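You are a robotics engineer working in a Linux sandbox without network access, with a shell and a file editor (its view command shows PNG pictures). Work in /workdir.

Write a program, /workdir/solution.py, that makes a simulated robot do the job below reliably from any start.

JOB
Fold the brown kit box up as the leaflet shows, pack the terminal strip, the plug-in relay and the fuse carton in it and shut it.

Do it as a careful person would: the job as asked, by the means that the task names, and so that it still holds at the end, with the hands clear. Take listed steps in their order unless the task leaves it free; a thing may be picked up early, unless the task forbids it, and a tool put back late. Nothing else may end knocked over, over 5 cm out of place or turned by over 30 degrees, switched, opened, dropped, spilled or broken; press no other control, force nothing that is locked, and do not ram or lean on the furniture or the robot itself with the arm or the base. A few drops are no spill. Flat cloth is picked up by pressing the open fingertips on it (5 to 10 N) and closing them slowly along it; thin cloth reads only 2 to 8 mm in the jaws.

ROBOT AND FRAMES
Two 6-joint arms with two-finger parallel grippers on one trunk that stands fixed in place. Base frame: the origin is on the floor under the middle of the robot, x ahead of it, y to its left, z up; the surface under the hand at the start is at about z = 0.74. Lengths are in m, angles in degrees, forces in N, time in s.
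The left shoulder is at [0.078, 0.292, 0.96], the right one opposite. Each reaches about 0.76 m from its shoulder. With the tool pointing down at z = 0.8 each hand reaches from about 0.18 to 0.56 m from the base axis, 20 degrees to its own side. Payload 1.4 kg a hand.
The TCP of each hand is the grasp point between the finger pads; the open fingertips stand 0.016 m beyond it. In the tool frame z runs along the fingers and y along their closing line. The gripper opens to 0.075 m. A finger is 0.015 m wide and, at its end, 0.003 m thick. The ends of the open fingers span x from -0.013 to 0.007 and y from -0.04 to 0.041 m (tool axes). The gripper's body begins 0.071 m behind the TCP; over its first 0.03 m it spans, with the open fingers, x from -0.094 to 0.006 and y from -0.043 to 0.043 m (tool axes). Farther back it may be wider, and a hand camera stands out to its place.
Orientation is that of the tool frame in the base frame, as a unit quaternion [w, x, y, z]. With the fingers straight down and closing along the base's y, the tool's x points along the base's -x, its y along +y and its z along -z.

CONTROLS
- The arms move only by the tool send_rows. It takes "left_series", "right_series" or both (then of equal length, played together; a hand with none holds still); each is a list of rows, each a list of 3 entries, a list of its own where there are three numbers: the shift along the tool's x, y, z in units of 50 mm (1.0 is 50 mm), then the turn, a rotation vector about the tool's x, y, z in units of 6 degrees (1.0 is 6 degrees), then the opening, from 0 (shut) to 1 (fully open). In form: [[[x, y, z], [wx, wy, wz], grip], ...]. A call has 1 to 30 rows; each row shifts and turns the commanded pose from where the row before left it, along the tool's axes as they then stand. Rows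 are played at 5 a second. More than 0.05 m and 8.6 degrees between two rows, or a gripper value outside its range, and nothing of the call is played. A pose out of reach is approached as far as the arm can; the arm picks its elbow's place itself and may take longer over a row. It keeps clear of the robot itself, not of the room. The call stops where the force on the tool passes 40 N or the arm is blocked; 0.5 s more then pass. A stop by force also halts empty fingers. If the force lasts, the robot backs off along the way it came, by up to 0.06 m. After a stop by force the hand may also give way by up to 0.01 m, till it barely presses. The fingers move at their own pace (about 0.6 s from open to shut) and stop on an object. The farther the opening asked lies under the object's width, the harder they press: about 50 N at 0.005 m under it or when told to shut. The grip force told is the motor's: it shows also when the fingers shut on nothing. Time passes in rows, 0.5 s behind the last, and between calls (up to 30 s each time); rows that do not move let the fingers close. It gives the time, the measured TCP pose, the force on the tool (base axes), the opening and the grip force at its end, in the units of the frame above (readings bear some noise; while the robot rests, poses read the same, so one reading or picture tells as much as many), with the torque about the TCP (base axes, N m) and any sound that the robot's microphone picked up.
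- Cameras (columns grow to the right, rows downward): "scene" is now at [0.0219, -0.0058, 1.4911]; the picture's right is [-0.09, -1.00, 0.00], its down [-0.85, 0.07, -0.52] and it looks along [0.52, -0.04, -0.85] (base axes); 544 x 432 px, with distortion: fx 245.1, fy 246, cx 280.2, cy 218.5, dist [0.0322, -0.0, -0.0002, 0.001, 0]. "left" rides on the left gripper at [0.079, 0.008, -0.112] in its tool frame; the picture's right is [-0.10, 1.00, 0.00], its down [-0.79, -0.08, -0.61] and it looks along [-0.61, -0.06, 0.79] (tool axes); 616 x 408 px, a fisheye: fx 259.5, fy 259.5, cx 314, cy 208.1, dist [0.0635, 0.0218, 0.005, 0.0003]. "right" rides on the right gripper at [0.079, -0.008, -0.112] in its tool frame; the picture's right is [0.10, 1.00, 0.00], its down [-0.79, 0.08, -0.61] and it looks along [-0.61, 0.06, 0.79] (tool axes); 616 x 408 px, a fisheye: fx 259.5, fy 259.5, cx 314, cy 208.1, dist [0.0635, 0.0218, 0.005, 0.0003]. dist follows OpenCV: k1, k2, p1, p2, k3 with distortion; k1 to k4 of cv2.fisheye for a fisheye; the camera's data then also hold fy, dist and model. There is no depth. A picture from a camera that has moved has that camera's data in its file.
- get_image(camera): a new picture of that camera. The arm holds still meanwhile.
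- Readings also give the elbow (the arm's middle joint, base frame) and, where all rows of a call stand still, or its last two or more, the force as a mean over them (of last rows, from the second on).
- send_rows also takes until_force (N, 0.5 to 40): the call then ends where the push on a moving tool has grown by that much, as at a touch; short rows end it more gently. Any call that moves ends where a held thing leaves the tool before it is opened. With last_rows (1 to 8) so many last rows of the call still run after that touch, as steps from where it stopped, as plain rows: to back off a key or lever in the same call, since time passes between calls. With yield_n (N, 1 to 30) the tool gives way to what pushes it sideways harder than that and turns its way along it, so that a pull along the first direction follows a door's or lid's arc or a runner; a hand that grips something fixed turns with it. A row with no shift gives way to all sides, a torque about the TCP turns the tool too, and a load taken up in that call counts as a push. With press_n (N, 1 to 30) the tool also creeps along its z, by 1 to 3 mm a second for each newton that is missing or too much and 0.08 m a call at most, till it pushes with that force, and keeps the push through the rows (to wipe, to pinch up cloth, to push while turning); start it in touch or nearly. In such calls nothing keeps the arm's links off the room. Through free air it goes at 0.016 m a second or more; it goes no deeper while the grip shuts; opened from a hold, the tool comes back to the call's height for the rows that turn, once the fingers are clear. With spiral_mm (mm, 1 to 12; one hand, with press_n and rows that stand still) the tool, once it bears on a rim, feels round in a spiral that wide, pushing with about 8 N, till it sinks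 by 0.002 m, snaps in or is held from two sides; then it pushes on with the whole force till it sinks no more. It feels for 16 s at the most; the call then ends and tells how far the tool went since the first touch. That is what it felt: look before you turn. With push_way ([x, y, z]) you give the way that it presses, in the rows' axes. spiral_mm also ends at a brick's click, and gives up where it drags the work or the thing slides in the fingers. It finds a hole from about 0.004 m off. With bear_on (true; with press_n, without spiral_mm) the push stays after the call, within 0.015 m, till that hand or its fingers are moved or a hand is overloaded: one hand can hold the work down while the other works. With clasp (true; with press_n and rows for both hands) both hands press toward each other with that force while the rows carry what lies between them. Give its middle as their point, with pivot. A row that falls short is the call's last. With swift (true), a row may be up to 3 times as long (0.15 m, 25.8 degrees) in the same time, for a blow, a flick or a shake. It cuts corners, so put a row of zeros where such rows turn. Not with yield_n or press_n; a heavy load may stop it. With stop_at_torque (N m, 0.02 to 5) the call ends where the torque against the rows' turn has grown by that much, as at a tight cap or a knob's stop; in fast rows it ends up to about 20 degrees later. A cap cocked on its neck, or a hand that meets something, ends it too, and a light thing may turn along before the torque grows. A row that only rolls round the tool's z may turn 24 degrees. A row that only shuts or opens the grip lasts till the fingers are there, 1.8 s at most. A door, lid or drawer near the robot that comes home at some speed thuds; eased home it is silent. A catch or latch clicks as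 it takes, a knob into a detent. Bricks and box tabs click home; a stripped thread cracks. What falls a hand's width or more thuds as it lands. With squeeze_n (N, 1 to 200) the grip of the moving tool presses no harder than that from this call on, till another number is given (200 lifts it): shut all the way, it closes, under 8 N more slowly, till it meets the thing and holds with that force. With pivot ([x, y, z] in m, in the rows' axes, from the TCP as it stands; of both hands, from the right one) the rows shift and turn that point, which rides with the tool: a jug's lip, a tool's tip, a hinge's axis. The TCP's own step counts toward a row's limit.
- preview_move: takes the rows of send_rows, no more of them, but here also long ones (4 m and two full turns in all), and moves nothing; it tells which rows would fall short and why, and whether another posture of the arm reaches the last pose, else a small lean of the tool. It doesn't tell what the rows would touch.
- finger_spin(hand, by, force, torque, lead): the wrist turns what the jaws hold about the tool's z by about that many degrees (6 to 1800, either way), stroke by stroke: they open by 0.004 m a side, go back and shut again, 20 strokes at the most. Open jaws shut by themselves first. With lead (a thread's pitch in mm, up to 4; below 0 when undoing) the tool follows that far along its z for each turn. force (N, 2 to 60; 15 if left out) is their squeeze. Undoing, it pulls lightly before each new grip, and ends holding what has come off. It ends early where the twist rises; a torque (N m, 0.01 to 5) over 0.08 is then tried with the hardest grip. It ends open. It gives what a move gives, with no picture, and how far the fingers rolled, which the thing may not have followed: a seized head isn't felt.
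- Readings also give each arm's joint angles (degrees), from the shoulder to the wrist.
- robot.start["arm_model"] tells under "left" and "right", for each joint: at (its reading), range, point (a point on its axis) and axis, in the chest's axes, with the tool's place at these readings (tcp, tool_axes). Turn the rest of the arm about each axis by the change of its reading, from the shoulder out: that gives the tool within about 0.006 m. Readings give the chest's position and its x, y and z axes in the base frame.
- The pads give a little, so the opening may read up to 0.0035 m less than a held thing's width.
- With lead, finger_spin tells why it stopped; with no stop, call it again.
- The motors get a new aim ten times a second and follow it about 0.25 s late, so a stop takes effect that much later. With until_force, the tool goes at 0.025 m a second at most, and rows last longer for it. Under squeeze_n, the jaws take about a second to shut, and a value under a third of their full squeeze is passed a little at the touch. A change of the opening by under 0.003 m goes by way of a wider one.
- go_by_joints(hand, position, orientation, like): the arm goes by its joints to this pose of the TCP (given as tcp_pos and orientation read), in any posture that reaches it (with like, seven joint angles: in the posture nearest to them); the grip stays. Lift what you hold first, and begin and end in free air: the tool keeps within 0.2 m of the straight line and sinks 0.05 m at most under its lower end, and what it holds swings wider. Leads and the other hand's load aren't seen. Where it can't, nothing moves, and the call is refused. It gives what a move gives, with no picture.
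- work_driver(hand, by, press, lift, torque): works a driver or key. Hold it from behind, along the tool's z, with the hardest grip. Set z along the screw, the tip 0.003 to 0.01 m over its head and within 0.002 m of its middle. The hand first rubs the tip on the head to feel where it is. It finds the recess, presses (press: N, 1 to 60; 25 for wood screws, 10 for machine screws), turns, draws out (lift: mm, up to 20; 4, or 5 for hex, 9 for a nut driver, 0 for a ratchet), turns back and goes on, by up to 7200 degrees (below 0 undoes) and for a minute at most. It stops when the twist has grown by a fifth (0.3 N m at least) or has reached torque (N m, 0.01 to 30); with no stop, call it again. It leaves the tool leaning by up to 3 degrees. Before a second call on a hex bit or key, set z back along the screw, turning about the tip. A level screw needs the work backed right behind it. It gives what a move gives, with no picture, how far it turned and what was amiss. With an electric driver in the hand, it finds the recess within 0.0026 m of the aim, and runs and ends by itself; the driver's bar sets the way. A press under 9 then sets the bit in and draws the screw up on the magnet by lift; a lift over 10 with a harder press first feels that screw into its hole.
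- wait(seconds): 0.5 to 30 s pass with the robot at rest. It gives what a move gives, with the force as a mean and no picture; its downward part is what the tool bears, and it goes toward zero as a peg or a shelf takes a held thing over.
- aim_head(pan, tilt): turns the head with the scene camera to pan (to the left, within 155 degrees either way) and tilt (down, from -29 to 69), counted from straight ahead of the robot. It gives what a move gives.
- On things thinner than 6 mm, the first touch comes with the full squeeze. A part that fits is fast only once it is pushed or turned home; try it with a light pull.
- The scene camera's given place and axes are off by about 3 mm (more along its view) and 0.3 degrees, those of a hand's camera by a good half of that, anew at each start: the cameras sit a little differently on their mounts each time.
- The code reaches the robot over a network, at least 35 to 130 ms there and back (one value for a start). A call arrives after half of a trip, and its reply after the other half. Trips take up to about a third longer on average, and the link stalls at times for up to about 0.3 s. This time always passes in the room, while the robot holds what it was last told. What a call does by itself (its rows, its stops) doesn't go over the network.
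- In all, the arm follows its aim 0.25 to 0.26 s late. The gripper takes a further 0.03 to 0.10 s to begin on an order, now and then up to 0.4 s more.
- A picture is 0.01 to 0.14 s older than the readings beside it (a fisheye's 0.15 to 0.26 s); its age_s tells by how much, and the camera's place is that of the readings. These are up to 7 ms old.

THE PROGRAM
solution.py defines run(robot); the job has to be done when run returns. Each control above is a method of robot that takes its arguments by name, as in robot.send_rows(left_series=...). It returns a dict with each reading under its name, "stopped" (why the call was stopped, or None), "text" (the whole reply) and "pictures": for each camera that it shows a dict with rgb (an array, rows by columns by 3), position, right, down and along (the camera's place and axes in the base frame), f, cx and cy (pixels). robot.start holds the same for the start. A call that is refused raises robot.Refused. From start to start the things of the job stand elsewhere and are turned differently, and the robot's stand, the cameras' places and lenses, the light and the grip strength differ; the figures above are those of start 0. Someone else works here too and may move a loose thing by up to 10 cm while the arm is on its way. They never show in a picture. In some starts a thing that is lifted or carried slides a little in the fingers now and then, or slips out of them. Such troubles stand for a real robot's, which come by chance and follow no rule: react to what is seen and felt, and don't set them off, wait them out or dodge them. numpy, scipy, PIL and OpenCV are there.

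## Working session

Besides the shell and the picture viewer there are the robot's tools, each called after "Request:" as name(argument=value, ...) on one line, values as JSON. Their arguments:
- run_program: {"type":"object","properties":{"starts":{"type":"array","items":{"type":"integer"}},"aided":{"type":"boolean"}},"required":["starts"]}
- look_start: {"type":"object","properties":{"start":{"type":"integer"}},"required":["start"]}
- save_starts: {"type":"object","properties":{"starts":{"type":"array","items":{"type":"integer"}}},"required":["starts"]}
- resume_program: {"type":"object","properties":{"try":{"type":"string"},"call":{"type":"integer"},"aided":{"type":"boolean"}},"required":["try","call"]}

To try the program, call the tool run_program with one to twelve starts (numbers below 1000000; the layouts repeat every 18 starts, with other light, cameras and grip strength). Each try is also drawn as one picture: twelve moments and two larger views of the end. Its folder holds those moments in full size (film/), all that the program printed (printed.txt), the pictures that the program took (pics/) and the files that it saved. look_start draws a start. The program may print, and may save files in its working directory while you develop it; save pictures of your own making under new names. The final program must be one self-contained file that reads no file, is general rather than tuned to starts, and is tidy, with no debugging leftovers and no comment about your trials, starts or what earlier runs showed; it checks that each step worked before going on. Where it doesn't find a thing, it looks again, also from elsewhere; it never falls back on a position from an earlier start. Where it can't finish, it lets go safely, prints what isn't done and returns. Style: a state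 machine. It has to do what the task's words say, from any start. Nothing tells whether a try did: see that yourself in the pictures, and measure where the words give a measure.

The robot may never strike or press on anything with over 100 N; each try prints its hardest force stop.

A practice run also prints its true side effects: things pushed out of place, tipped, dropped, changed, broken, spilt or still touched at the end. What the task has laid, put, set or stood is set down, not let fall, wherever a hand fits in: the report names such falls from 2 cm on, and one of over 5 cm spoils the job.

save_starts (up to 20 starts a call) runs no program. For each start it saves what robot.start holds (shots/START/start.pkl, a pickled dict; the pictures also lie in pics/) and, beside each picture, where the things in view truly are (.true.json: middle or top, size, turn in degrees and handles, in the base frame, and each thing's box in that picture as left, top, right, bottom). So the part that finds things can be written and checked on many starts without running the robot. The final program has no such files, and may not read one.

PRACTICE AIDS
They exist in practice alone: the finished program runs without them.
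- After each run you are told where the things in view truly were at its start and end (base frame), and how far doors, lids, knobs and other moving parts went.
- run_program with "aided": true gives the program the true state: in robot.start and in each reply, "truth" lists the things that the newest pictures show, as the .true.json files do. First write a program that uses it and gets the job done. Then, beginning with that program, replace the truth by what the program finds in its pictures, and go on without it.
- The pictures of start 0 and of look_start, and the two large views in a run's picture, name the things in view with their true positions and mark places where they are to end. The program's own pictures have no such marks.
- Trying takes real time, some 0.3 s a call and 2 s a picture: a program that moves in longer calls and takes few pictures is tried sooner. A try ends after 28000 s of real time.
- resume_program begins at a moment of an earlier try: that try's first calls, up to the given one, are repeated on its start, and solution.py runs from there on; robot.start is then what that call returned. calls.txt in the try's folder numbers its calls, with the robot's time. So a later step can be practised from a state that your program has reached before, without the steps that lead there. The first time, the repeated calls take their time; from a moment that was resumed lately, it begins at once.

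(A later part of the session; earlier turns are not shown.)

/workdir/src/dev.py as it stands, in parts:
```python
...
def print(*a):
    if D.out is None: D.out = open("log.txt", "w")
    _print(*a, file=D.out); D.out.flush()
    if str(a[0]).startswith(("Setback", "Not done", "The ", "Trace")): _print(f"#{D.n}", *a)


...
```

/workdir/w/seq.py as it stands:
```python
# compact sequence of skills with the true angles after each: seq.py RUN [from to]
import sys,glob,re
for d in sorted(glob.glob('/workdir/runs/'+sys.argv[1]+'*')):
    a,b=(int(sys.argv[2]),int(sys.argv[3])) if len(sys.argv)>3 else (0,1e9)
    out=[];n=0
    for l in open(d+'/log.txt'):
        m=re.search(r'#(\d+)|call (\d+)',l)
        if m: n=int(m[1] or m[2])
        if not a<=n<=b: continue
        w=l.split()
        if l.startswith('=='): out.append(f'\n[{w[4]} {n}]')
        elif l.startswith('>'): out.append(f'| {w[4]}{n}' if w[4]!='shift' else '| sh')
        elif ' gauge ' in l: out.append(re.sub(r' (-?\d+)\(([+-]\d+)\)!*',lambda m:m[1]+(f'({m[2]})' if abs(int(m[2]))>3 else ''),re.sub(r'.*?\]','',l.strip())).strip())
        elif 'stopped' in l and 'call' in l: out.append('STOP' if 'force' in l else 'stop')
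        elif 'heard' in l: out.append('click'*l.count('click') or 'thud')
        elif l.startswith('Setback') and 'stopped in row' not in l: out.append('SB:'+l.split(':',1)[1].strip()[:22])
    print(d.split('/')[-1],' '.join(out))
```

```bash
cd /workdir && for d in runs/068*; do echo $d $(tail -1 $d/log.txt); done; for s in 18 21 23 27 28 29 30 32 35; do python3 w/seq.py 068_start$s 0 1000 | cut -c1-900; done
```

```text
runs/068_start18 end #4205 t6384 r10016 cpu 837
runs/068_start20 end #1049 t1819 r2992 cpu 206
runs/068_start21 end #1723 t2870 r4953 cpu 387
runs/068_start23 end #3254 t5059 r7928 cpu 711
runs/068_start24 end #1161 t1879 r3100 cpu 240
runs/068_start25 end #821 t1345 r1988 cpu 166
runs/068_start27 end #2328 t3629 r6208 cpu 506
runs/068_start28 end #2010 t3188 r5313 cpu 408
runs/068_start29 end #2408 t4055 r6931 cpu 634
runs/068_start30 end #932 t1660 r2659 cpu 190
runs/068_start32 end #1301 t2323 r3877 cpu 281
runs/068_start35 end #3322 t4926 r7980 cpu 747
068_start18 
[survey 0] 
[clear 24] | take24 | park40 | take55 | park70 | take81 | park96 
[sides 112] | sh | sh | prise141 s-7 | prise162 s-13 | prise179 s-16 | sh | clamp213 s-38 | clamp235 s-88 fe--12 | sh | prise270 s+9 | prise294 s+12 | prise315 STOP  
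[sides 344] | clamp344 STOP  
[sides 369] | clamp369 stop s+20 | sh | clamp407 s+70 | stroke423 s+85 fe+-5(-8) 
[ears 441] | sh | ear469 fe-87 | ear488 fe+87 | ear517 be-94 | ear535 be+95 
[front 556] | prise556 stop top6 fe-81(+7) | prise579 top12 fe-74(+13) | raise_front604 front50 top17(+4) inner6 s-82(+6) fe-87(-13) | roll_front647 front53 top34(+19) inner69(-19) s-88 | roll_front688 STOP thud top18(+14) inner74(-45) 
[front 735] | roll_front735 top33(+21) inner75(-25) be-89(+5) | roll_front774 stop top32(+20) inner75(-24) be-89(+5) | roll_front815 top23(+25) inner75(-27) be-89(+5) | roll_front855 top23(+26) inner75(-31) be-89(+5) | roll_front895 stop stop top32(+21) inner75(-23) be-89(+5) | roll_front937 front53 top22(+26) inner75(-28) be-89(+5) | roll_front976
068_start21 
[survey 0] 
[clear 24] | take24 | park42 | take55 | park73 | take88 | park102 | take115 | park130 
[sides 144] | sh SB:the box is not where i  
[sides 173] | sh | sh | prise202  | sh | prise241 s-5 | prise259 s-10 | prise277  | sh | prise309 s-12 | prise329  | sh | clamp366 s-44 | clamp384 s-88 fe--11 | prise401 s+7 be--12 | prise421 s+23 | clamp439 s+71 | stroke457 s+85 fe+-5(-8) be+-4(-8) | stroke473 s+90 fe+-22(+8) be+-22(+8) 
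[ears 489] | sh | ear512 fe-87 | ear532 fe+87 | ear565 be-94 | ear585 be+95(+7) 
[front 606] | prise606  | prise621 stop top7 | prise643 top10 inner2 fe-78(+9) | sh | raise_front686 front52 top14(+7) inner5 be+94(+5) s-83(+5) fe-87(-9) | roll_front726 front52(-4) top53(-33) inner57(-54) be+94(+5) s-88 SB:the box is not where i top53(+4) inner57(-5) 
[front 779] | roll_front779 stop top31(+4) inner70(-32) be+94(+5) | roll_front813 STOP top28(+10) inner74(-41) 
[front 862] | sh | roll_front879 STOP thud top27(+10) inner75(-37) 
[front 928] | sh | roll_front944 front52 top27(+13) inner75(-26) be+93(+4) | roll_front983
068_start23 
[survey 0] 
[clear 24] | take24 | park45 | take57 | park73 | take87 | park109 
[sides 125] | sh | sh | prise157 s-2 | prise179 s-6 | prise196  | prise216  | prise236 s-8 | sh | prise269 s-10 | prise289  | prise312 s-12 | sh | clamp346 s-45 | clamp366 s-88 fe--12 | prise383 STOP  
[sides 415] | prise415 s+12 | prise437  | prise456  | sh | prise492  | prise514 STOP  
[sides 544] | prise544  | sh | prise581  | prise598 s+16 | clamp622 STOP  
[sides 652] | clamp652 STOP  
[sides 678] | clamp678 s+48(+4) | sh | clamp712 s+70 | stroke726 s+84 fe+1(-14) | stroke741 s+88 fe+-11 
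[ears 762] | sh | ear791 fe-87 | ear808 fe+87 | ear834 be-90 | ear854 be+94 
[front 876] | prise876 top5(-10) | prise896 stop top5(-6) | sh | prise933 inner4(-4) | prise959 inner5(-5) | sh | prise998
068_start27 
[survey 0] 
[clear 24] | take24 | park41 | take59 | park81 
[sides 102] | sh | sh | prise133 s-9 | prise154  | prise176 s-15 | sh | clamp210 s-51 | clamp230 s-87 fe--11 | sh | prise264 s+10 | prise282 s+19 | clamp305 s+53 | clamp322 s+70 | stroke341 s+87 fe+-10 
[ears 358] | sh | ear386 fe-87 | ear403 fe+88 | ear432 be-94 | ear452 be+95 
[front 472] | prise472 top15 | prise493 top17(-6) inner-1(+6) fe-74(+13) | raise_front518 stop front23(+4) top28(-12) inner1(+5) s-85 fe-82(-8) | raise_front556 front44(+4) top28(-10) inner1 s-84(+4) fe-87(-12) | roll_front596 front52 top51 inner63 s-88 | roll_front637 top31(+19) inner67(-22) | sh | roll_front690 stop top31 inner68(-31) | roll_front730 top31(+19) inner69(-22) be+88(+6) | roll_front766 front52(-4) top24(+21) inner70(-22) be+82(+12) SB:the front wall does no front52 
[front 816] | roll_front816 top29(+16) inner70(-21) | sh | roll_front866 front52 top29(+25) inner71(-26) be+79 | roll_front906 top29(+19) inner71(-21) be+77(+5) | roll_front943 stop inner71(-39) be+78(+4) | roll_front981
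068_start28 
[survey 0] 
[clear 24] | take24 | park41 
[sides 57] | sh | sh | prise86 s-10 | prise109 STOP  
[sides 139] | prise139 s-12 | prise159  | sh | prise199 s-14 | clamp221 s-44 | clamp242 s-88 fe--13 | prise260 s+6 | prise282  | prise303 s+23 | clamp326 s+70 fe--10 | stroke347 s+88 fe+-13 be+-13 fe--9 
[ears 368] | sh | ear399 fe-87 | ear416 fe+87 | ear449 be-93 | ear469 be+95 
[front 490] | prise490 top4 | prise514 top13(+6) inner4(-8) fe-77(+10) | raise_front537 stop front32(+4) top18(-5) inner8 s-86 fe-85(-7) | roll_front569 front90(+5) top76(+8) inner103 fe+90 s-89 fe-90(-12) clickclick 
[lid_creases 632] | sh | prise646  | prise667  | sh | prise705  | sh | sh | sh | prise769  | sh | sh | sh | prise829  | sh | sh | sh | sh | prise903  | sh | sh | sh | sh | prise976  | sh
068_start29 
[survey 0] 
[clear 24] | take24 | park39 | take52 | park68 
[sides 80] | sh | prise94 s-4 | prise114 s-8 | prise135  | prise155 s-10 | prise173 s-12 | sh | prise206  | sh | prise240 s-14 | clamp258 s-48 | clamp272 s-88 fe--13 | prise287 s+6 | prise307 s+8 | prise328 s+10 | sh | prise360  | prise381 s+12 | prise401 s+18 | sh | clamp434 s+30 | clamp452 s+70 | stroke469 s+85 fe+-6(-6) 
[ears 489] | sh | ear513 fe-87 | ear533 fe+87 | ear566 be-92 | ear583 be+94(-8) 
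[front 605] | prise605  | prise621 top1(-6) | prise641  | prise662  | prise682  | prise705  | prise722 top8 fe-84 | prise741 top18 fe-83 | raise_front763 stop front42 top21(-5) inner5 fe-87 SB:the front wall does no top21(-4) inner5 
[front 809] | roll_front809 front51(+4) top54 inner56(-6) | roll_front848 front52 top29(+24) inner72(-27) | roll_front888 front52 top27(+26) inner74(-27) | roll_front928 front52 top26(+17) inner74(-20) be+93 | roll_front964
068_start30 
[survey 0] 
[clear 24] | take24 | park39 | take51 | park67 | take79 | park105 
[sides 119] | sh | sh | prise145 s-9 | prise162  | prise176 s-21 | clamp197 s-84 fe--1(-12) | prise217 s+10 be--1(-8) | prise239 s+14 | prise257 s+20 | clamp278 s+71 | stroke293 s+87 fe+-11 be+-11 
[ears 310] | sh | ear335 fe-87 | ear352 fe+87 | ear383 be-94 | ear403 be+95 
[front 421] | prise421 top10 fe-85 | prise441 fe-80(+8) | raise_front461 front52 top14(+4) inner4 s-82 fe-87 | roll_front489 front90 top75 inner104(-11) fe+90 s-88(-4) fe-90 clickclick 
[lid_creases 536] | sh | prise550 w-10 | prise568 w-20 | clamp591 w-42 | clamp607 w-91 | prise630 w+14 | prise646 w+24 | clamp666 w+57 | clamp684 w+71 | stroke703 w+97 | prise718 flap16(-5) | prise735 flap32 | clamp753 flap54 
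[back_wall 770] | scoop770 lid27(-27) | scoop793 SB:the box is not where i  
[back_wall 825] | sh SB:the box is not where i lid25 
[back_wall 842] | sh SB:the box is not where i  
[back_wall 859] | sh SB:the box is not where i lid16(+11) 
[back_wall 877] | sh SB:the box is not where i lid18 
[back_wall 898] | sh SB:the box is not where i lid18 
[back_wall 917] | sh SB:the box is not where i
068_start32 
[survey 0] 
[clear 24] | take24 | park39 | take53 | park73 | take84 | park96 
[sides 109] | sh | sh | prise140 s-9 | prise164 s-21 | clamp186 s-88 fe--13 | prise206 s+5 be--13 | prise228 s+12 | prise244 STOP  
[sides 272] | prise272 s+21 | clamp296 STOP  
[sides 323] | clamp323 s+62 | sh | stroke356 s+86 fe+-8(-5) 
[ears 375] | sh | ear398 fe-87 | ear417 fe+87 | ear444 be-90 | ear463 be+95 
[front 481] | prise481  | prise502 top4 | prise520 top8 fe-78(+10) | prise539 top20 | raise_front560 stop stop stop stop stop stop stop front30(+4) top23(-8) inner4 s-84(+5) fe-85(-7) | sh | raise_front617 front52 top23 inner4 s-84(+5) fe-87(-9) | roll_front657 top54 inner48(+16) be+94 s-89 | roll_front694 STOP top43 inner65(-8) 
[front 735] | roll_front735 clickclick front90 top78(-4) inner101(-6) s+89 fe+90 fe-90 
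[lid_creases 771] | sh | prise785 w-5 | prise808 w-16 | clamp828 w-31(+5) | sh | clamp863 w-92 | prise882 w+5 | prise905 w+19 | clamp928 STOP  
[lid_creases 957] | prise957 w+35 | clamp979 w+71 | stroke996
068_start35 
[survey 0] 
[clear 24] | take24 | park40 | take55 | park71 | take86 | park109 
[sides 123] | sh SB:a pose is out of reach  
[sides 150] | sh | prise166 s+2 | prise186 s+6 | prise206 s+9 | sh | prise239 s+12 | prise260  | prise278  | sh | prise314 s+17 | clamp335 s+40(+5) | clamp353 s+88 fe+-13 | sh | prise386  | prise406 s-10 | prise430 s-25 | clamp455 s-72 | stroke476 s-84 fe-1(-14) | stroke498 s-94 fe--38(+25) 
[ears 519] | sh | ear549 fe+87 be--38(+24) | ear569 fe-88 | ear605 be+90 | ear625 be-95 
[front 647] | prise647 stop top8 | prise669 stop top10(+4) fe+81(+5) | sh | raise_front713 stop front26(+5) top20(-6) inner9 fe+87 | raise_front752 front30(+4) top20(-6) be+73(+19) | sh | raise_front809 front47 inner8(-5) be+84(-11) | roll_front844 clickclick front90 top79 inner100(-8) fe+90 fe-90 
[lid_creases 883] | sh | prise900  | prise921  | prise942  | prise963  | prise984
```

```bash
cd /workdir && cat w/calls.py; python3 w/calls.py 068_start25 500 528 a; python3 w/calls.py 068_start20 556 582 a
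```

```text
import pickle,sys,glob,numpy as np
np.set_printoptions(suppress=True, linewidth=250, precision=1)
d=sorted(glob.glob('/workdir/runs/'+sys.argv[1]+'*'))[-1];C=pickle.load(open(d+'/calls.pkl','rb'));a,b=int(sys.argv[2]),int(sys.argv[3]);opt=sys.argv[4] if len(sys.argv)>4 else ''
last=None;told={}
f=lambda v,p=0:','.join(f'{x:.{p}f}' for x in v)
for c in C:
    if a<=c['n']<=b and (c['where'][0]!='wait' or c['where'][1]!='picture'):
        out=''
        for h in('left','right'):
            r=c[h]
            if last and np.allclose(r['qcmd'],last[h]['qcmd'],atol=1e-3) and r['gapcmd']==last[h]['gapcmd'] and not (opt.count('a') or c['where'][0]=='wait' and r['load'][:3].any()): continue
            tip=np.r_[r['load'][3:] if r['load'][3:].any() else [0,0,16],1];B=np.linalg.inv(c['box']);m=np.array([c['near'] or 1,1,1])
            at=(B@r['tool']@tip)[:3]*m;aim=(B@r['aim']@tip)[:3]*m
            out+=f" {h[0]} [{f(at)}] off[{f(at-aim)}] g{r['gap']:.0f}/{r['grip']:.0f} F[{f(B[:3,:3]@np.array(r['force'])*m)}]"
            if 'q' in opt: out+=f" q[{f(r['q'])}] dq[{f(r['q']-r['qaim'],1)}] c[{f(r['qcmd']-r['qaim'],1)}]"
        ch={k:round(v) for k,v in c['true'].items() if abs(v-told.get(k,0))>1.5};told.update(ch)
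        print(f"#{c['n']} {'<'.join(w[:7] for w in c['where'][:2] if w!='go')}{out}",' '.join(f'{k}={v}' for k,v in ch.items()),c['heard'] or '',(c['stop'] or '')[:50])
    last=c
#502 __init_<hold_fl l [0,-142,126] off[-1,-1,1] g0/35 F[-1,1,-1] r [23,61,10] off[3,1,-2] g0/39 F[-0,-0,1] front=52 top=18 s+=88 fe+=88 be+=95 s-=87 fe-=87 be-=94  
#503 settle<__init_ l [0,-142,126] off[-1,-1,1] g0/36 F[-2,1,-1] r [21,61,11] off[1,1,-0] g0/39 F[0,0,-2]   
#504 settle<__init_ l [0,-142,126] off[-1,-1,1] g0/36 F[-2,0,0] r [20,60,13] off[-0,-0,1] g0/39 F[0,-0,-0]   
#505 settle<__init_ l [0,-142,126] off[-1,-1,1] g0/36 F[-1,0,0] r [20,60,10] off[0,0,-2] g0/38 F[2,1,0]   
#506 settle<__init_ l [0,-142,126] off[-1,-1,1] g0/36 F[-2,1,1] r [20,60,10] off[-0,-0,-1] g0/39 F[-1,-1,-1]   
#507 __init_<hold_fl l [0,-142,126] off[-1,-1,1] g0/35 F[-1,1,-0] r [21,63,-1] off[1,3,-6] g0/39 F[1,-0,16]   
#508 roll_fr<front l [11,-143,75] off[-1,-1,2] g50/0 F[-0,-0,1] r [21,63,-1] off[1,3,-6] g0/39 F[1,1,16]   
#509 settle<look l [13,-142,73] off[1,0,-0] g50/0 F[1,-0,0] r [21,63,-1] off[1,3,-6] g0/39 F[0,-0,16]   
#512 brace<roll_fr l [10,-142,75] off[-1,1,2] g50/0 F[1,-0,0] r [22,61,-1] off[2,2,-5] g0/39 F[2,2,16]   
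#513 roll_fr<front l [10,-112,85] off[-2,-0,1] g50/0 F[-2,-2,-1] r [22,61,-1] off[2,2,-5] g0/39 F[2,2,17] front=63  
#514 roll_fr<front l [11,-73,88] off[-1,2,2] g50/0 F[-2,-1,-0] r [22,61,-1] off[2,2,-5] g0/39 F[2,2,15] front=85 top=23 inner=3 fe-=89  
#515 roll_fr<front l [11,-48,54] off[-1,1,-1] g42/1 F[-0,0,3] r [22,61,-1] off[2,2,-5] g0/39 F[2,1,15] front=90 top=74 inner=12 fe+=90 s-=89  
#516 roll_fr<front l [12,-51,36] off[-0,-1,-0] g36/0 F[2,-2,7] r [22,61,-1] off[2,2,-5] g0/39 F[2,0,16] top=98 inner=27 s+=90  
#517 roll_fr<front l [11,-56,20] off[-1,2,-1] g25/1 F[1,0,5] r [22,61,-1] off[2,2,-5] g0/39 F[1,2,16] inner=54  
#518 roll_fr<front l [11,-68,21] off[-1,5,6] g14/47 F[-0,-1,2] r [22,61,-1] off[2,2,-5] g0/39 F[2,2,16] top=75 inner=94  
#519 roll_fr<front l [12,-69,19] off[-0,5,4] g14/24 F[-0,-1,22] r [21,61,-1] off[2,2,-5] g0/39 F[1,1,15] top=73 inner=97  
#520 roll_fr<front l [12,-69,19] off[-0,5,4] g13/23 F[1,-2,22] r [21,61,-1] off[2,2,-5] g0/39 F[1,2,15]   
#521 roll_fr<front l [12,-69,19] off[-0,5,4] g13/16 F[0,-0,23] r [21,61,-1] off[2,2,-5] g0/39 F[1,2,16]   
#522 roll_fr<front l [12,-69,18] off[-0,4,3] g14/12 F[1,-1,21] r [21,61,-1] off[2,2,-5] g0/38 F[2,2,16]   
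#523 roll_fr<front l [12,-69,13] off[-0,5,-2] g14/10 F[0,0,16] r [21,61,-1] off[2,2,-5] g0/38 F[2,2,16]   
#524 roll_fr<front l [12,-69,14] off[0,5,-1] g14/9 F[-1,-0,-2] r [22,61,-1] off[2,2,-5] g0/39 F[2,3,17]   
#525 roll_fr<front l [10,-59,18] off[-2,3,2] g37/1 F[-2,2,-0] r [22,61,-1] off[2,2,-5] g0/39 F[2,1,16] front=88 top=70 inner=88  
#526 roll_fr<front l [14,-61,100] off[2,1,0] g74/0 F[0,0,-1] r [22,61,-1] off[2,2,-5] g0/39 F[2,2,16] front=52 top=53 inner=58 s+=88 fe+=88 fe-=87  
#527 lift<roll_fr l [13,-61,100] off[1,1,0] g74/0 F[1,0,-1] r [21,59,94] off[2,0,-1] g0/39 F[-0,0,-3]   
#556 __init_<hold_fl l [4,-141,127] off[0,-0,2] g0/44 F[-2,-0,-0] r [22,63,1] off[2,3,-4] g0/11 F[-2,-2,12] front=52 top=16 inner=5 s+=89 fe+=87 be+=94 s-=88 fe-=87 be-=93  
#557 roll_fr<front l [11,-143,74] off[-1,0,2] g50/0 F[-1,0,1] r [22,62,1] off[2,2,-4] g0/10 F[-2,-3,13]   
#558 settle<look l [12,-144,72] off[0,-1,-1] g50/0 F[0,0,0] r [23,62,1] off[3,2,-4] g0/10 F[-3,-2,13]   
#559 settle<look l [12,-143,72] off[0,0,0] g50/0 F[-1,-1,-2] r [23,63,1] off[3,3,-4] g0/10 F[-2,-2,12]   
#562 brace<roll_fr l [9,-144,74] off[-1,1,1] g50/0 F[-0,-0,-1] r [23,60,1] off[4,2,-4] g0/11 F[2,1,13]   
#563 roll_fr<front l [11,-112,84] off[-1,1,1] g50/0 F[0,-2,-1] r [23,60,1] off[4,2,-4] g0/10 F[-0,-0,12] front=63 top=18  
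#564 roll_fr<front l [10,-74,87] off[-2,1,1] g50/0 F[-2,-1,-0] r [23,60,1] off[4,2,-4] g0/10 F[2,0,13] front=86 top=22 inner=7 fe+=89 fe-=89  
#565 roll_fr<front l [10,-50,56] off[-2,-1,-0] g43/0 F[1,-2,4] r [23,60,1] off[4,2,-4] g0/10 F[1,1,14] front=90 top=68 inner=17  
#566 roll_fr<front l [11,-53,34] off[-1,-3,-2] g36/0 F[2,-2,7] r [23,60,1] off[4,2,-4] g0/10 F[-0,-0,12] top=98 inner=26 s-=90  
#567 roll_fr<front l [11,-61,18] off[-1,-3,-3] g25/2 F[2,0,4] r [23,60,1] off[4,2,-4] g0/10 F[1,-0,13] inner=58  
#568 roll_fr<front l [11,-71,20] off[-1,2,5] g15/36 F[-3,-0,1] r [23,60,1] off[4,2,-4] g0/11 F[0,1,13] top=75 inner=92  
#569 roll_fr<front l [12,-75,16] off[-0,-2,1] g9/38 F[1,-1,20] r [23,60,1] off[4,2,-4] g0/10 F[0,0,12] top=77 inner=103  
#570 roll_fr<front l [12,-75,16] off[-0,-2,1] g9/38 F[0,-1,20] r [23,60,1] off[4,2,-4] g0/10 F[-0,0,13]   
#571 roll_fr<front l [12,-75,16] off[-0,-1,1] g9/38 F[-1,-2,20] r [23,60,1] off[4,2,-4] g0/10 F[1,1,14]   
#572 roll_fr<front l [12,-75,16] off[-0,-1,1] g9/38 F[-0,-2,21] r [23,60,1] off[4,2,-4] g0/10 F[1,0,12]   
#573 roll_fr<front l [12,-75,16] off[-0,-1,1] g9/38 F[-0,-1,20] r [23,60,1] off[4,2,-4] g0/11 F[1,1,13]   
#574 roll_fr<front l [14,-74,8] off[2,-1,-7] g9/4 F[-2,0,-0] r [23,60,1] off[4,2,-4] g0/10 F[1,1,13] top=80 inner=101  
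#575 roll_fr<front l [12,-62,17] off[-0,-1,1] g36/0 F[-2,1,-1] r [23,60,1] off[4,2,-3] g0/11 F[-0,1,13]   
#576 roll_fr<front l [11,-59,99] off[-1,3,-1] g75/0 F[-0,-0,-1] r [23,60,1] off[4,2,-3] g0/10 F[0,1,14]   
#577 lift<roll_fr l [11,-59,100] off[-1,3,-0] g75/0 F[1,1,-1] r [20,59,95] off[1,-0,1] g0/10 F[0,-0,-1]   
#580 travel<gauge l [0,-138,127] off[0,2,2] g24/0 F[-3,1,0] r [20,61,96] off[1,-0,2] g0/11 F[0,0,-0]   
```

```bash
cd /workdir && sed -n 1,62p src/model.py; cat > w/roll.py <<'E'
import pickle,sys,glob,numpy as np
for d in sorted(glob.glob('/workdir/runs/'+sys.argv[1]+'*')):
    try: C=pickle.load(open(d+'/calls.pkl','rb'))
    except: continue
    runs=[];T={}
    for c in C:
        T={**T,**c['true']};c['T']=T
        if c['where'][0]=='roll_front':
            if not runs or c['n']-runs[-1][-1]['n']>8: runs.append([])
            runs[-1].append(c)
    for r in runs[:int(sys.argv[2])]:
        h='left' if r[0]['near']>0 else 'right'
        print(d[-7:],r[0]['n'],'s %.0f %.0f'%(r[0]['T']['s+'],r[0]['T']['s-']),' | '.join(f"{c['T']['front']:.0f},{c['T']['top']:.0f},{c['T']['inner']:.0f} g{c[h]['gap']:.0f}/{c[h]['grip']:.0f}"+('*' if c['heard'] else '') for c in r[3:9]+r[-4:-2]))
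E
python3 w/roll.py 068 2
```

```text
# ---------------------------------------------------------------- the blank

# Box frame: origin under the middle of the floor panel, u across, v toward the lid, z up.
CARD = 2.8
SIDE_U, WALL_V, EAR_V, WING_U = 91.4, 81.5, 78.2, 87.0
TOP_V, INNER_V, LID_V, FLAP_V = 129.6, 136.3, 129.7, 282.7
SIDE_EDGE, WING_EDGE, INNER_EDGE, FLAP_EDGE = 139.5, 127.1, 182.5, 321.6


def mirrored(half):
    return half + [(-u, v) for u, v in half[::-1]]


def blank_panels():
    """name: (parent, hinge point, hinge axis, outline) in the flat blank."""
    panels = {
        "floor": (None, None, None, mirrored([(SIDE_U, -WALL_V), (SIDE_U, -EAR_V), (SIDE_U, EAR_V), (SIDE_U, WALL_V)])),
        "front": ("floor", (0, -WALL_V), -X, mirrored([(92.8, -TOP_V), (92.8, -86), (SIDE_U, -WALL_V)])),
        "top": ("front", (0, -TOP_V), -X, mirrored([(88.7, -INNER_V), (88.7, -TOP_V)])),
        "inner": ("top", (0, -INNER_V), -X, mirrored([(33.5, -INNER_EDGE), (35.5, -185.4), (67.5, -185.4), (69.5, -INNER_EDGE),
                                                      (85.8, -INNER_EDGE), (88.7, -INNER_V)])),
        "back": ("floor", (0, WALL_V), X, mirrored([(SIDE_U, WALL_V), (SIDE_U, LID_V)])),
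        "lid": ("back", (0, LID_V), X, mirrored([(WING_U, LID_V), (WING_U, 135), (WING_U, 276), (WING_U, FLAP_V)])),
        "flap": ("lid", (0, FLAP_V), X, mirrored([(82.3, FLAP_V), (70.8, FLAP_EDGE)])),
    }
    for s in (1, -1):
        parts = {
            "side": ("floor", (SIDE_U, 0), -s * Y, [(SIDE_U, -EAR_V), (SIDE_EDGE, -EAR_V), (SIDE_EDGE, EAR_V), (SIDE_U, EAR_V)]),
            "front ear": (("side", s), (0, -EAR_V), -X, [(94.8, -138.2), (127.4, -138.2), (137.7, -118.2), (137.7, -EAR_V), (94.8, -EAR_V)]),
            "back ear": (("side", s), (0, EAR_V), X, [(94.8, EAR_V), (137.7, EAR_V), (137.7, 113.2), (127.4, 133.2), (94.8, 133.2)]),
            "wing": ("lid", (WING_U, 0), -s * Y, [(WING_U, 135), (95, 137.3), (104.3, 143.3), (115.5, 157.3), (WING_EDGE, 179),
                                                  (WING_EDGE, 260), (WING_U, 276)]),
        }
        for name, (parent, (u, v), axis, outline) in parts.items():
            panels[name, s] = (parent, (s * u, v), axis, [(s * a, b) for a, b in outline[::s]])
    return panels


PANELS = blank_panels()
CREASES = [name for name in PANELS if name != "floor"]
SLOTS = [[(s * u, v) for u, v in [(33, -77.4), (33, -72.8), (69, -72.8), (69, -77.4)][::s]] for s in (1, -1)]


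def carries(crease, name):
    return name is not None and (name == crease or carries(crease, PANELS[name][0]))


CARRIES = {crease: np.array([carries(crease, name) for name in PANELS]) for crease in CREASES}


def riding(creases):
    """Which panels ride on any of the creases."""
    return np.any([np.zeros(len(PANELS), bool)] + [CARRIES[crease] for crease in creases], 0)


def panel_frames(angles):
    """For each panel, the map from the flat blank to the box frame."""
    frames = {"floor": np.eye(4)}
    for name in CREASES:
        parent, (u, v), axis, _ = PANELS[name]
        frames[name] = frames[parent] @ about(np.array([u, v, CARD / 2]), axis, angles.get(name, 0.0))
    return frames
start18 661 s 84 82 91,51,27 g43/1 | 91,51,72 g36/1 | 89,50,108 g24/4 | 91,57,122 g8/50 | 90,59,120 g8/31 | 90,60,120 g9/20 | 90,61,119 g9/11 | 90,55,121 g11/4
start18 702 s 85 88 77,39,84 g36/0 | 82,15,110 g29/17 | 91,-3,134 g16/50 | 91,6,129 g16/27 | 91,16,124 g16/20 | 91,25,118 g16/16 | 91,6,129 g16/27 | 91,16,124 g16/20
start20 557 s 89 88 90,68,17 g43/0 | 89,98,26 g36/0 | 89,97,58 g25/2 | 90,75,92 g15/36 | 90,77,103 g9/38 | 90,77,103 g9/38 | 90,77,103 g9/38 | 90,80,101 g9/4
start21 736 s 89 83 91,66,16 g43/0 | 90,98,18 g36/1 | 90,98,48 g26/2 | 90,74,95 g13/46 | 90,74,96 g13/27 | 90,74,96 g13/21 | 89,73,98 g15/8 | 89,73,98 g15/8
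start21 786 s 90 88 77,30,92 g38/10 | 85,11,114 g28/17 | 91,0,128 g19/54 | 91,9,123 g19/28 | 91,19,118 g19/22 | 91,29,112 g19/17 | 90,61,118 g9/10 | 90,61,118 g9/10
start23 1149 s 87 88 90,48,36 g43/1 | 88,95,36 g36/1 | 89,97,58 g24/3 | 90,73,98 g14/39 | 90,70,110 g9/29 | 90,76,105 g9/20 | 90,80,100 g9/13* | 90,81,100 g9/60
start24 743 s 87 86 90,64,19 g42/1 | 89,98,23 g36/0 | 89,98,47 g26/3 | 90,80,86 g14/59 | 90,79,87 g14/30 | 90,80,87 g15/18 | 89,80,86 g16/11 | 89,80,87 g16/10
start24 798 s 88 89 66,48,73 g37/4 | 71,20,100 g34/42 | 72,19,100 g30/41 | 73,21,99 g30/29 | 72,26,94 g30/21 | 72,33,87 g31/15 | 71,40,80 g32/9 | 71,40,80 g32/9
start25 508 s 88 87 90,74,12 g42/1 | 90,98,27 g36/0 | 90,98,54 g25/1 | 90,75,94 g14/47 | 90,73,97 g14/24 | 90,73,98 g13/23 | 89,73,98 g14/10 | 89,73,98 g14/9
start25 558 s 88 88 -0,81,75 g26/3 | -0,46,56 g2/52 | -0,2,102 g2/28 | -0,1,105 g3/24 | -0,2,126 g10/18 | -0,38,143 g17/8 | -0,39,142 g17/7 | 14,50,117 g8/1
start27 610 s 86 84 91,70,11 g43/1 | 89,98,25 g37/1 | 89,98,52 g26/2 | 90,71,101 g12/50 | 90,71,109 g9/36 | 90,71,109 g9/36 | 90,72,109 g9/36 | 90,70,108 g11/7
start27 651 s 87 88 75,24,95 g39/13 | 80,5,113 g34/44 | 82,2,116 g30/51 | 83,3,115 g30/25 | 84,3,114 g30/20 | 84,7,111 g30/16 | 85,18,102 g31/8 | 85,19,100 g31/8
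start28 583 s 88 86 80,75,20 g43/1 | 81,75,47 g36/1 | 89,96,63 g23/6 | 90,70,110 g9/31 | 90,72,108 g9/28 | 90,72,108 g9/29 | 90,73,108 g9/28 | 90,76,105 g9/29
start29 823 s 85 87 90,59,14 g42/1 | 88,98,18 g37/1 | 88,97,52 g25/1 | 89,76,94 g14/49 | 89,75,94 g13/26 | 89,75,95 g13/21 | 89,75,96 g14/10 | 89,74,97 g14/9
start29 862 s 86 89 75,39,83 g38/8 | 82,9,113 g30/24 | 86,-1,124 g22/54 | 88,0,124 g22/26 | 90,2,124 g22/20 | 91,11,119 g22/17 | 91,34,103 g22/8 | 91,36,103 g22/6
start30 500 s 87 82 91,67,16 g43/1 | 89,98,24 g36/1 | 89,97,53 g28/5 | 90,71,109 g9/35 | 90,72,108 g9/34 | 90,72,108 g9/34 | 90,72,108 g9/34 | 90,74,104 g12/0
start32 671 s 85 84 91,67,14 g43/1 | 91,98,21 g36/0 | 91,98,49 g26/2 | 90,82,82 g16/48 | 90,82,83 g16/27 | 89,82,83 g16/22 | 89,82,83 g18/9 | 89,82,84 g18/10
start32 708 s 86 89 82,38,86 g38/10 | 91,20,112 g26/19 | 91,22,122 g19/49 | 90,69,111 g9/24 | 82,38,86 g38/10 | 91,20,112 g26/19
start35 858 s 87 91 90,70,21 g43/2 | 89,98,31 g36/0 | 89,93,67 g26/0 | 90,70,110 g8/54 | 90,71,109 g9/29 | 90,71,109 g9/23 | 90,80,100 g9/7* | 90,80,101 g9/17
```

```bash
cd /workdir && cat > w/grip.py <<'E'
import pickle,sys,glob,numpy as np
for d in sorted(glob.glob('/workdir/runs/'+sys.argv[1]+'*')):
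    C=pickle.load(open(d+'/calls.pkl','rb'))
    runs=[];T={}
    for c in C:
        T={**T,**c['true']};c['T']=T
        if c['where'][0]=='prise':
            if not runs or c['n']-runs[-1][-1]['n']>6: runs.append([])
            runs[-1].append(c)
    for r in runs[:int(sys.argv[2])]:
        h='left' if r[0]['near']>0 else 'right';k='s-' if r[0]['near']>0 else 's+'
        print(d[-7:],r[0]['n'],' | '.join(f"{c['T'][k]:.0f} g{c[h]['gap']:.0f}/{c[h]['grip']:.0f} Fz{c[h]['force'][2]:.0f}" for c in r[2:]))
E
python3 w/grip.py 068 2
```

```text
start18 142 0 g74/0 Fz20 | 0 g66/13 Fz21 | 8 g66/12 Fz20 | 16 g65/8 Fz18 | 24 g64/7 Fz15 | 7 g46/0 Fz13 | 7 g75/0 Fz1 | 7 g75/0 Fz0 | 7 g75/0 Fz1 | 7 g74/0 Fz19 | 7 g63/8 Fz22 | 16 g62/13 Fz19 | 27 g62/8 Fz17 | 13 g44/0 Fz12 | 13 g75/0 Fz-0 | 13 g75/0 Fz0
start18 187 13 g66/14 Fz21 | 23 g65/10 Fz20 | 34 g63/8 Fz17 | 31 g50/5 Fz12 | 16 g75/0 Fz-1
start20 146 0 g74/0 Fz21 | 0 g63/16 Fz20 | 8 g63/14 Fz20 | 16 g62/11 Fz17 | 24 g61/7 Fz16 | 7 g44/0 Fz12 | 7 g75/0 Fz0 | 7 g75/0 Fz0 | 7 g75/0 Fz3 | 7 g74/0 Fz18 | 8 g61/0 Fz20 | 17 g55/11 Fz19 | 26 g55/8 Fz16 | 12 g41/0 Fz13 | 11 g74/0 Fz-0 | 11 g74/0 Fz0
start20 191 11 g59/11 Fz18 | 20 g56/12 Fz18 | 29 g55/7 Fz16 | 24 g44/6 Fz11 | 9 g75/0 Fz0 | 9 g75/0 Fz1 | 9 g75/0 Fz1 | 9 g74/0 Fz19 | 10 g62/9 Fz22 | 19 g59/14 Fz20 | 29 g58/9 Fz17 | 37 g54/7 Fz13 | 32 g44/14 Fz11 | 36 g44/5 Fz12 | 13 g75/0 Fz1
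start21 203 
start21 210 0 g62/13 Fz18 | 8 g61/12 Fz18 | 0 g39/0 Fz15 | 0 g75/0 Fz0
start23 158 0 g74/0 Fz18 | 0 g64/13 Fz15 | 8 g64/12 Fz16 | 16 g63/9 Fz13 | 2 g30/0 Fz10 | 2 g75/0 Fz-0 | 2 g75/0 Fz0 | 2 g75/0 Fz1 | 2 g75/0 Fz15 | 3 g60/14 Fz16 | 10 g60/11 Fz16 | 18 g59/8 Fz14 | 6 g41/0 Fz11 | 6 g75/0 Fz-0 | 6 g74/0 Fz0 | 6 g74/0 Fz1 | 6 g74/0 Fz16 | 6 g60/11 Fz18 | 15 g60/8 Fz14 | 7 g45/0 Fz12 | 7 g75/0 Fz-2 | 7 g75/0 Fz-1
start23 224 7 g64/11 Fz17 | 16 g63/7 Fz17 | 6 g46/0 Fz14 | 6 g74/0 Fz-1 | 6 g75/0 Fz0 | 6 g75/0 Fz1 | 6 g75/0 Fz17 | 6 g64/15 Fz16 | 16 g64/11 Fz14 | 8 g45/0 Fz12 | 8 g75/0 Fz-1
start24 93 
start24 100 0 g64/10 Fz20 | 8 g64/9 Fz19 | 1 g50/0 Fz16 | 1 g74/0 Fz-0 | 1 g75/0 Fz0
start25 103 0 g74/0 Fz19 | 0 g63/9 Fz20 | 8 g63/15 Fz20 | 0 g46/0 Fz20 | 0 g74/0 Fz1 | 0 g75/0 Fz0
start25 129 0 g64/13 Fz20 | 8 g64/12 Fz21 | 16 g64/9 Fz21 | 24 g62/10 Fz16 | 9 g50/0 Fz14 | 9 g75/0 Fz-0 | 9 g75/0 Fz1
start27 134 -0 g74/0 Fz20 | 1 g64/14 Fz22 | 9 g64/13 Fz22 | 17 g63/10 Fz22 | 25 g62/9 Fz18 | 9 g48/0 Fz15 | 9 g74/0 Fz0 | 9 g75/0 Fz1
start27 162 9 g65/14 Fz22 | 19 g64/10 Fz21 | 22 g56/8 Fz18 | 28 g53/7 Fz15 | 10 g30/0 Fz10 | 10 g74/0 Fz-0 | 10 g75/0 Fz1
start28 87 0 g74/0 Fz19 | 0 g66/8 Fz21 | 9 g66/15 Fz22 | 17 g65/11 Fz20 | 25 g62/9 Fz17 | 10 g46/0 Fz13 | 10 g75/0 Fz-0 | 10 g75/0 Fz0 | 10 g75/0 Fz1 | 10 g74/0 Fz19 | 10 g60/0 Fz1
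start28 140 10 g74/0 Fz19 | 11 g63/15 Fz21 | 20 g63/10 Fz23 | 28 g55/10 Fz17 | 34 g52/7 Fz17 | 36 g48/5 Fz14 | 35 g44/6 Fz13 | 12 g75/0 Fz0 | 12 g75/0 Fz-1
start29 95 0 g74/0 Fz18 | 0 g63/15 Fz18 | 8 g63/13 Fz18 | 16 g62/10 Fz15 | 4 g48/0 Fz15 | 4 g75/0 Fz-0 | 4 g75/0 Fz-1 | 4 g75/0 Fz0 | 4 g74/0 Fz17 | 4 g66/15 Fz18 | 14 g66/12 Fz17 | 22 g65/8 Fz14 | 8 g41/0 Fz10 | 8 g75/0 Fz0 | 8 g75/0 Fz0 | 8 g75/0 Fz1 | 8 g74/0 Fz17 | 8 g63/7 Fz18 | 14 g56/11 Fz14 | 22 g56/8 Fz13 | 9 g40/0 Fz8 | 9 g75/0 Fz0 | 9 g75/0 Fz0 | 9 g75/0 Fz1 | 9 g74/0 Fz16 | 9 g63/8 Fz18 | 10 g56/8 Fz16 | 10 g35/0 Fz12 | 10 g75/0 Fz0 | 10 g75/0 Fz0
start29 181 11 g64/14 Fz17 | 21 g64/10 Fz19 | 30 g60/7 Fz14 | 12 g43/0 Fz9 | 12 g75/0 Fz-1
start30 146 0 g74/0 Fz18 | 0 g65/14 Fz20 | 9 g64/12 Fz19 | 17 g64/9 Fz17 | 25 g62/9 Fz14 | 9 g47/0 Fz12 | 9 g75/0 Fz1 | 9 g75/0 Fz0 | 9 g75/0 Fz2 | 9 g74/0 Fz17 | 9 g64/12 Fz19 | 18 g64/9 Fz19 | 10 g48/0 Fz16 | 10 g75/0 Fz0 | 10 g75/0 Fz0 | 10 g75/0 Fz0 | 10 g74/0 Fz17 | 10 g62/17 Fz19 | 19 g61/8 Fz19 | 30 g60/7 Fz17 | 39 g59/6 Fz14 | 44 g54/5 Fz11 | 49 g52/5 Fz10 | 21 g75/0 Fz-0
start30 218 84 g74/0 Fz19 | 84 g66/13 Fz21 | 84 g66/12 Fz22 | 84 g65/8 Fz21 | 84 g64/12 Fz21 | 84 g63/8 Fz20 | 84 g75/0 Fz0 | 84 g75/0 Fz2 | 84 g75/0 Fz1 | 84 g74/0 Fz20 | 84 g65/11 Fz21 | 84 g64/8 Fz21 | 84 g60/11 Fz19 | 84 g12/0 Fz18 | 84 g75/0 Fz-2 | 84 g75/0 Fz0 | 84 g75/0 Fz1 | 84 g74/0 Fz20 | 84 g63/8 Fz23 | 84 g62/12 Fz20 | 84 g57/10 Fz19 | 84 g51/9 Fz18 | 84 g48/7 Fz20 | 84 g48/6 Fz20 | 84 g75/0 Fz-1
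start32 141 
start32 148 0 g64/13 Fz20 | 8 g64/11 Fz21 | 16 g63/8 Fz19 | 24 g62/8 Fz15 | 9 g52/0 Fz14 | 9 g75/0 Fz-0 | 9 g75/0 Fz1 | 9 g75/0 Fz1 | 9 g74/0 Fz19 | 9 g63/8 Fz21 | 19 g60/15 Fz20 | 29 g59/6 Fz17 | 38 g58/6 Fz15 | 45 g56/5 Fz13 | 42 g50/2 Fz9 | 21 g74/0 Fz-1
start35 167 0 g75/0 Fz19 | 0 g65/15 Fz21 | 8 g65/13 Fz20 | 17 g64/10 Fz18 | 2 g41/0 Fz15 | 2 g75/0 Fz-1 | 2 g75/0 Fz1 | 2 g75/0 Fz1 | 2 g74/0 Fz18 | 2 g62/15 Fz21 | 10 g61/13 Fz19 | 17 g61/11 Fz18 | 6 g49/0 Fz14 | 6 g75/0 Fz-0 | 6 g75/0 Fz-1 | 6 g75/0 Fz0 | 6 g75/0 Fz17 | 6 g63/15 Fz22 | 15 g62/12 Fz20 | 26 g61/7 Fz16 | 10 g22/0 Fz10 | 9 g75/0 Fz-1
start35 240 
```

```bash
cd /workdir && python3 w/calls.py 068_start28 646 662; python3 w/calls.py 068_start35 900 915; python3 w/calls.py 068_start23 1215 1232;  python3 w/seq.py 068_start23 1140 1480; python3 w/seq.py 068_start35 880 1200
```

```text
#647 prise<raise_p r [-79,194,51] off[-20,-26,23] g75/0 F[4,2,0] front=90 top=81 inner=98 fe+=90 s-=89 fe-=90 be-=93  
#648 settle<look r [-73,192,49] off[-14,-28,21] g75/0 F[-0,-0,1]   
#649 settle<look r [-73,192,49] off[-14,-28,21] g75/0 F[0,-0,1]   
#650 settle<look   
#651 settle<look   
#654 prise<raise_p r [-75,187,29] off[-19,-33,20] g75/0 F[-0,1,0]   
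#655 settle<prise r [-68,190,27] off[-12,-30,18] g75/0 F[-1,-0,0]   
#656 settle<prise r [-68,190,27] off[-12,-30,18] g75/0 F[-2,0,0]   
#657 settle<prise r [-68,190,27] off[-12,-30,18] g75/0 F[-0,0,0]   
#658 settle<prise r [-68,190,27] off[-12,-30,18] g75/0 F[0,0,0]   
#659 prise<raise_p r [-86,181,3] off[-14,-39,1] g75/0 F[1,2,4]   
#660 prise<raise_p r [-77,182,2] off[-6,-38,0] g50/2 F[-2,-1,6]   
#661 prise<raise_p r [-71,179,2] off[4,-41,-1] g25/0 F[-4,-1,6]   
#662 prise<raise_p r [-83,202,89] off[-23,-18,29] g75/0 F[1,1,-1]   
#901 prise<raise_p l [-80,195,53] off[-21,-25,24] g75/0 F[4,2,-2] front=90 top=79 inner=100 fe+=90 be+=84 s-=91 fe-=90  
#902 settle<look l [-72,195,48] off[-13,-25,20] g75/0 F[1,0,0]   
#903 settle<look l [-72,195,48] off[-13,-25,20] g75/0 F[-0,-0,0]   
#904 settle<look   
#905 settle<look   
#908 prise<raise_p l [-76,189,31] off[-20,-31,22] g75/0 F[-2,-0,0] s+=90  
#909 settle<prise l [-70,191,30] off[-14,-29,20] g75/0 F[-1,-1,0]   
#910 settle<prise   
#911 settle<prise   
#912 settle<prise   
#913 prise<raise_p l [-95,172,5] off[-23,-48,3] g75/0 F[-2,1,6]   
#914 prise<raise_p l [-84,171,4] off[-14,-49,2] g56/0 F[-2,1,8]   
#915 prise<raise_p l [-70,170,4] off[-1,-50,1] g35/0 F[-0,1,10]   
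#1215 settle<look l [-3,-19,91] off[-1,0,0] g0/0 F[0,0,0] front=90 top=80 inner=99 s+=89 fe+=90 be+=92 s-=89 fe-=90 be-=90  
#1216 settle<look l [-1,-19,91] off[1,-0,-0] g0/0 F[1,-1,1]   
#1219 shift<take_st l [-3,-18,11] off[-3,2,-0] g0/0 F[0,-0,2] r [-17,185,27] off[-17,-37,16] g0/29 F[0,1,1]   
#1220 shift<take_st l [-1,-19,4] off[-1,1,1] g0/0 F[0,1,2] r [-17,186,18] off[-17,-36,14] g0/30 F[0,0,2]   
#1221 shift<take_st l [8,-15,5] off[7,5,1] g0/0 F[-3,0,3] r [15,195,13] off[14,-27,9] g0/29 F[-2,1,0]   
#1222 shift<take_st l [18,-14,4] off[9,2,0] g0/0 F[-1,-0,3] r [36,198,13] off[9,-28,9] g0/29 F[-3,-0,-2]   
#1223 shift<take_st l [7,-15,91] off[-1,1,0] g0/0 F[0,0,-0] r [7,210,110] off[-20,-15,19] g0/29 F[1,0,-1]   
#1224 stand_b<shift l [-2,-148,113] off[-2,2,2] g75/0 F[-1,0,0] r [-13,260,117] off[-13,-10,5] g75/0 F[-0,-0,0]   
#1227 prise<raise_p r [-76,191,49] off[-17,-29,21] g75/0 F[3,1,0]   
#1228 settle<look r [-72,192,47] off[-13,-28,20] g75/0 F[-2,-1,1]   
#1229 settle<look   
#1230 settle<look   
#1231 settle<look   
068_start23 clickclick front90 top80(-5) inner99 s+89 fe+90 fe-90 
[lid_creases 1172] | sh | prise1189  | sh | prise1226  | prise1247  | prise1268  | prise1289  | prise1310  | prise1331  | sh | prise1367  | prise1388  | prise1409  | prise1430  | prise1451  SB:a wing does not stay u
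068_start35 front90 top79 inner100(-8) fe+90 fe-90 
[lid_creases 883] | sh | prise900  | prise921  | prise942  | prise963  | prise984  | sh | prise1019  | prise1040  | prise1061  | prise1082  | prise1103  | sh | prise1140  | prise1161  SB:a wing does not stay u  
[lid_creases 1195] | prise1195
```

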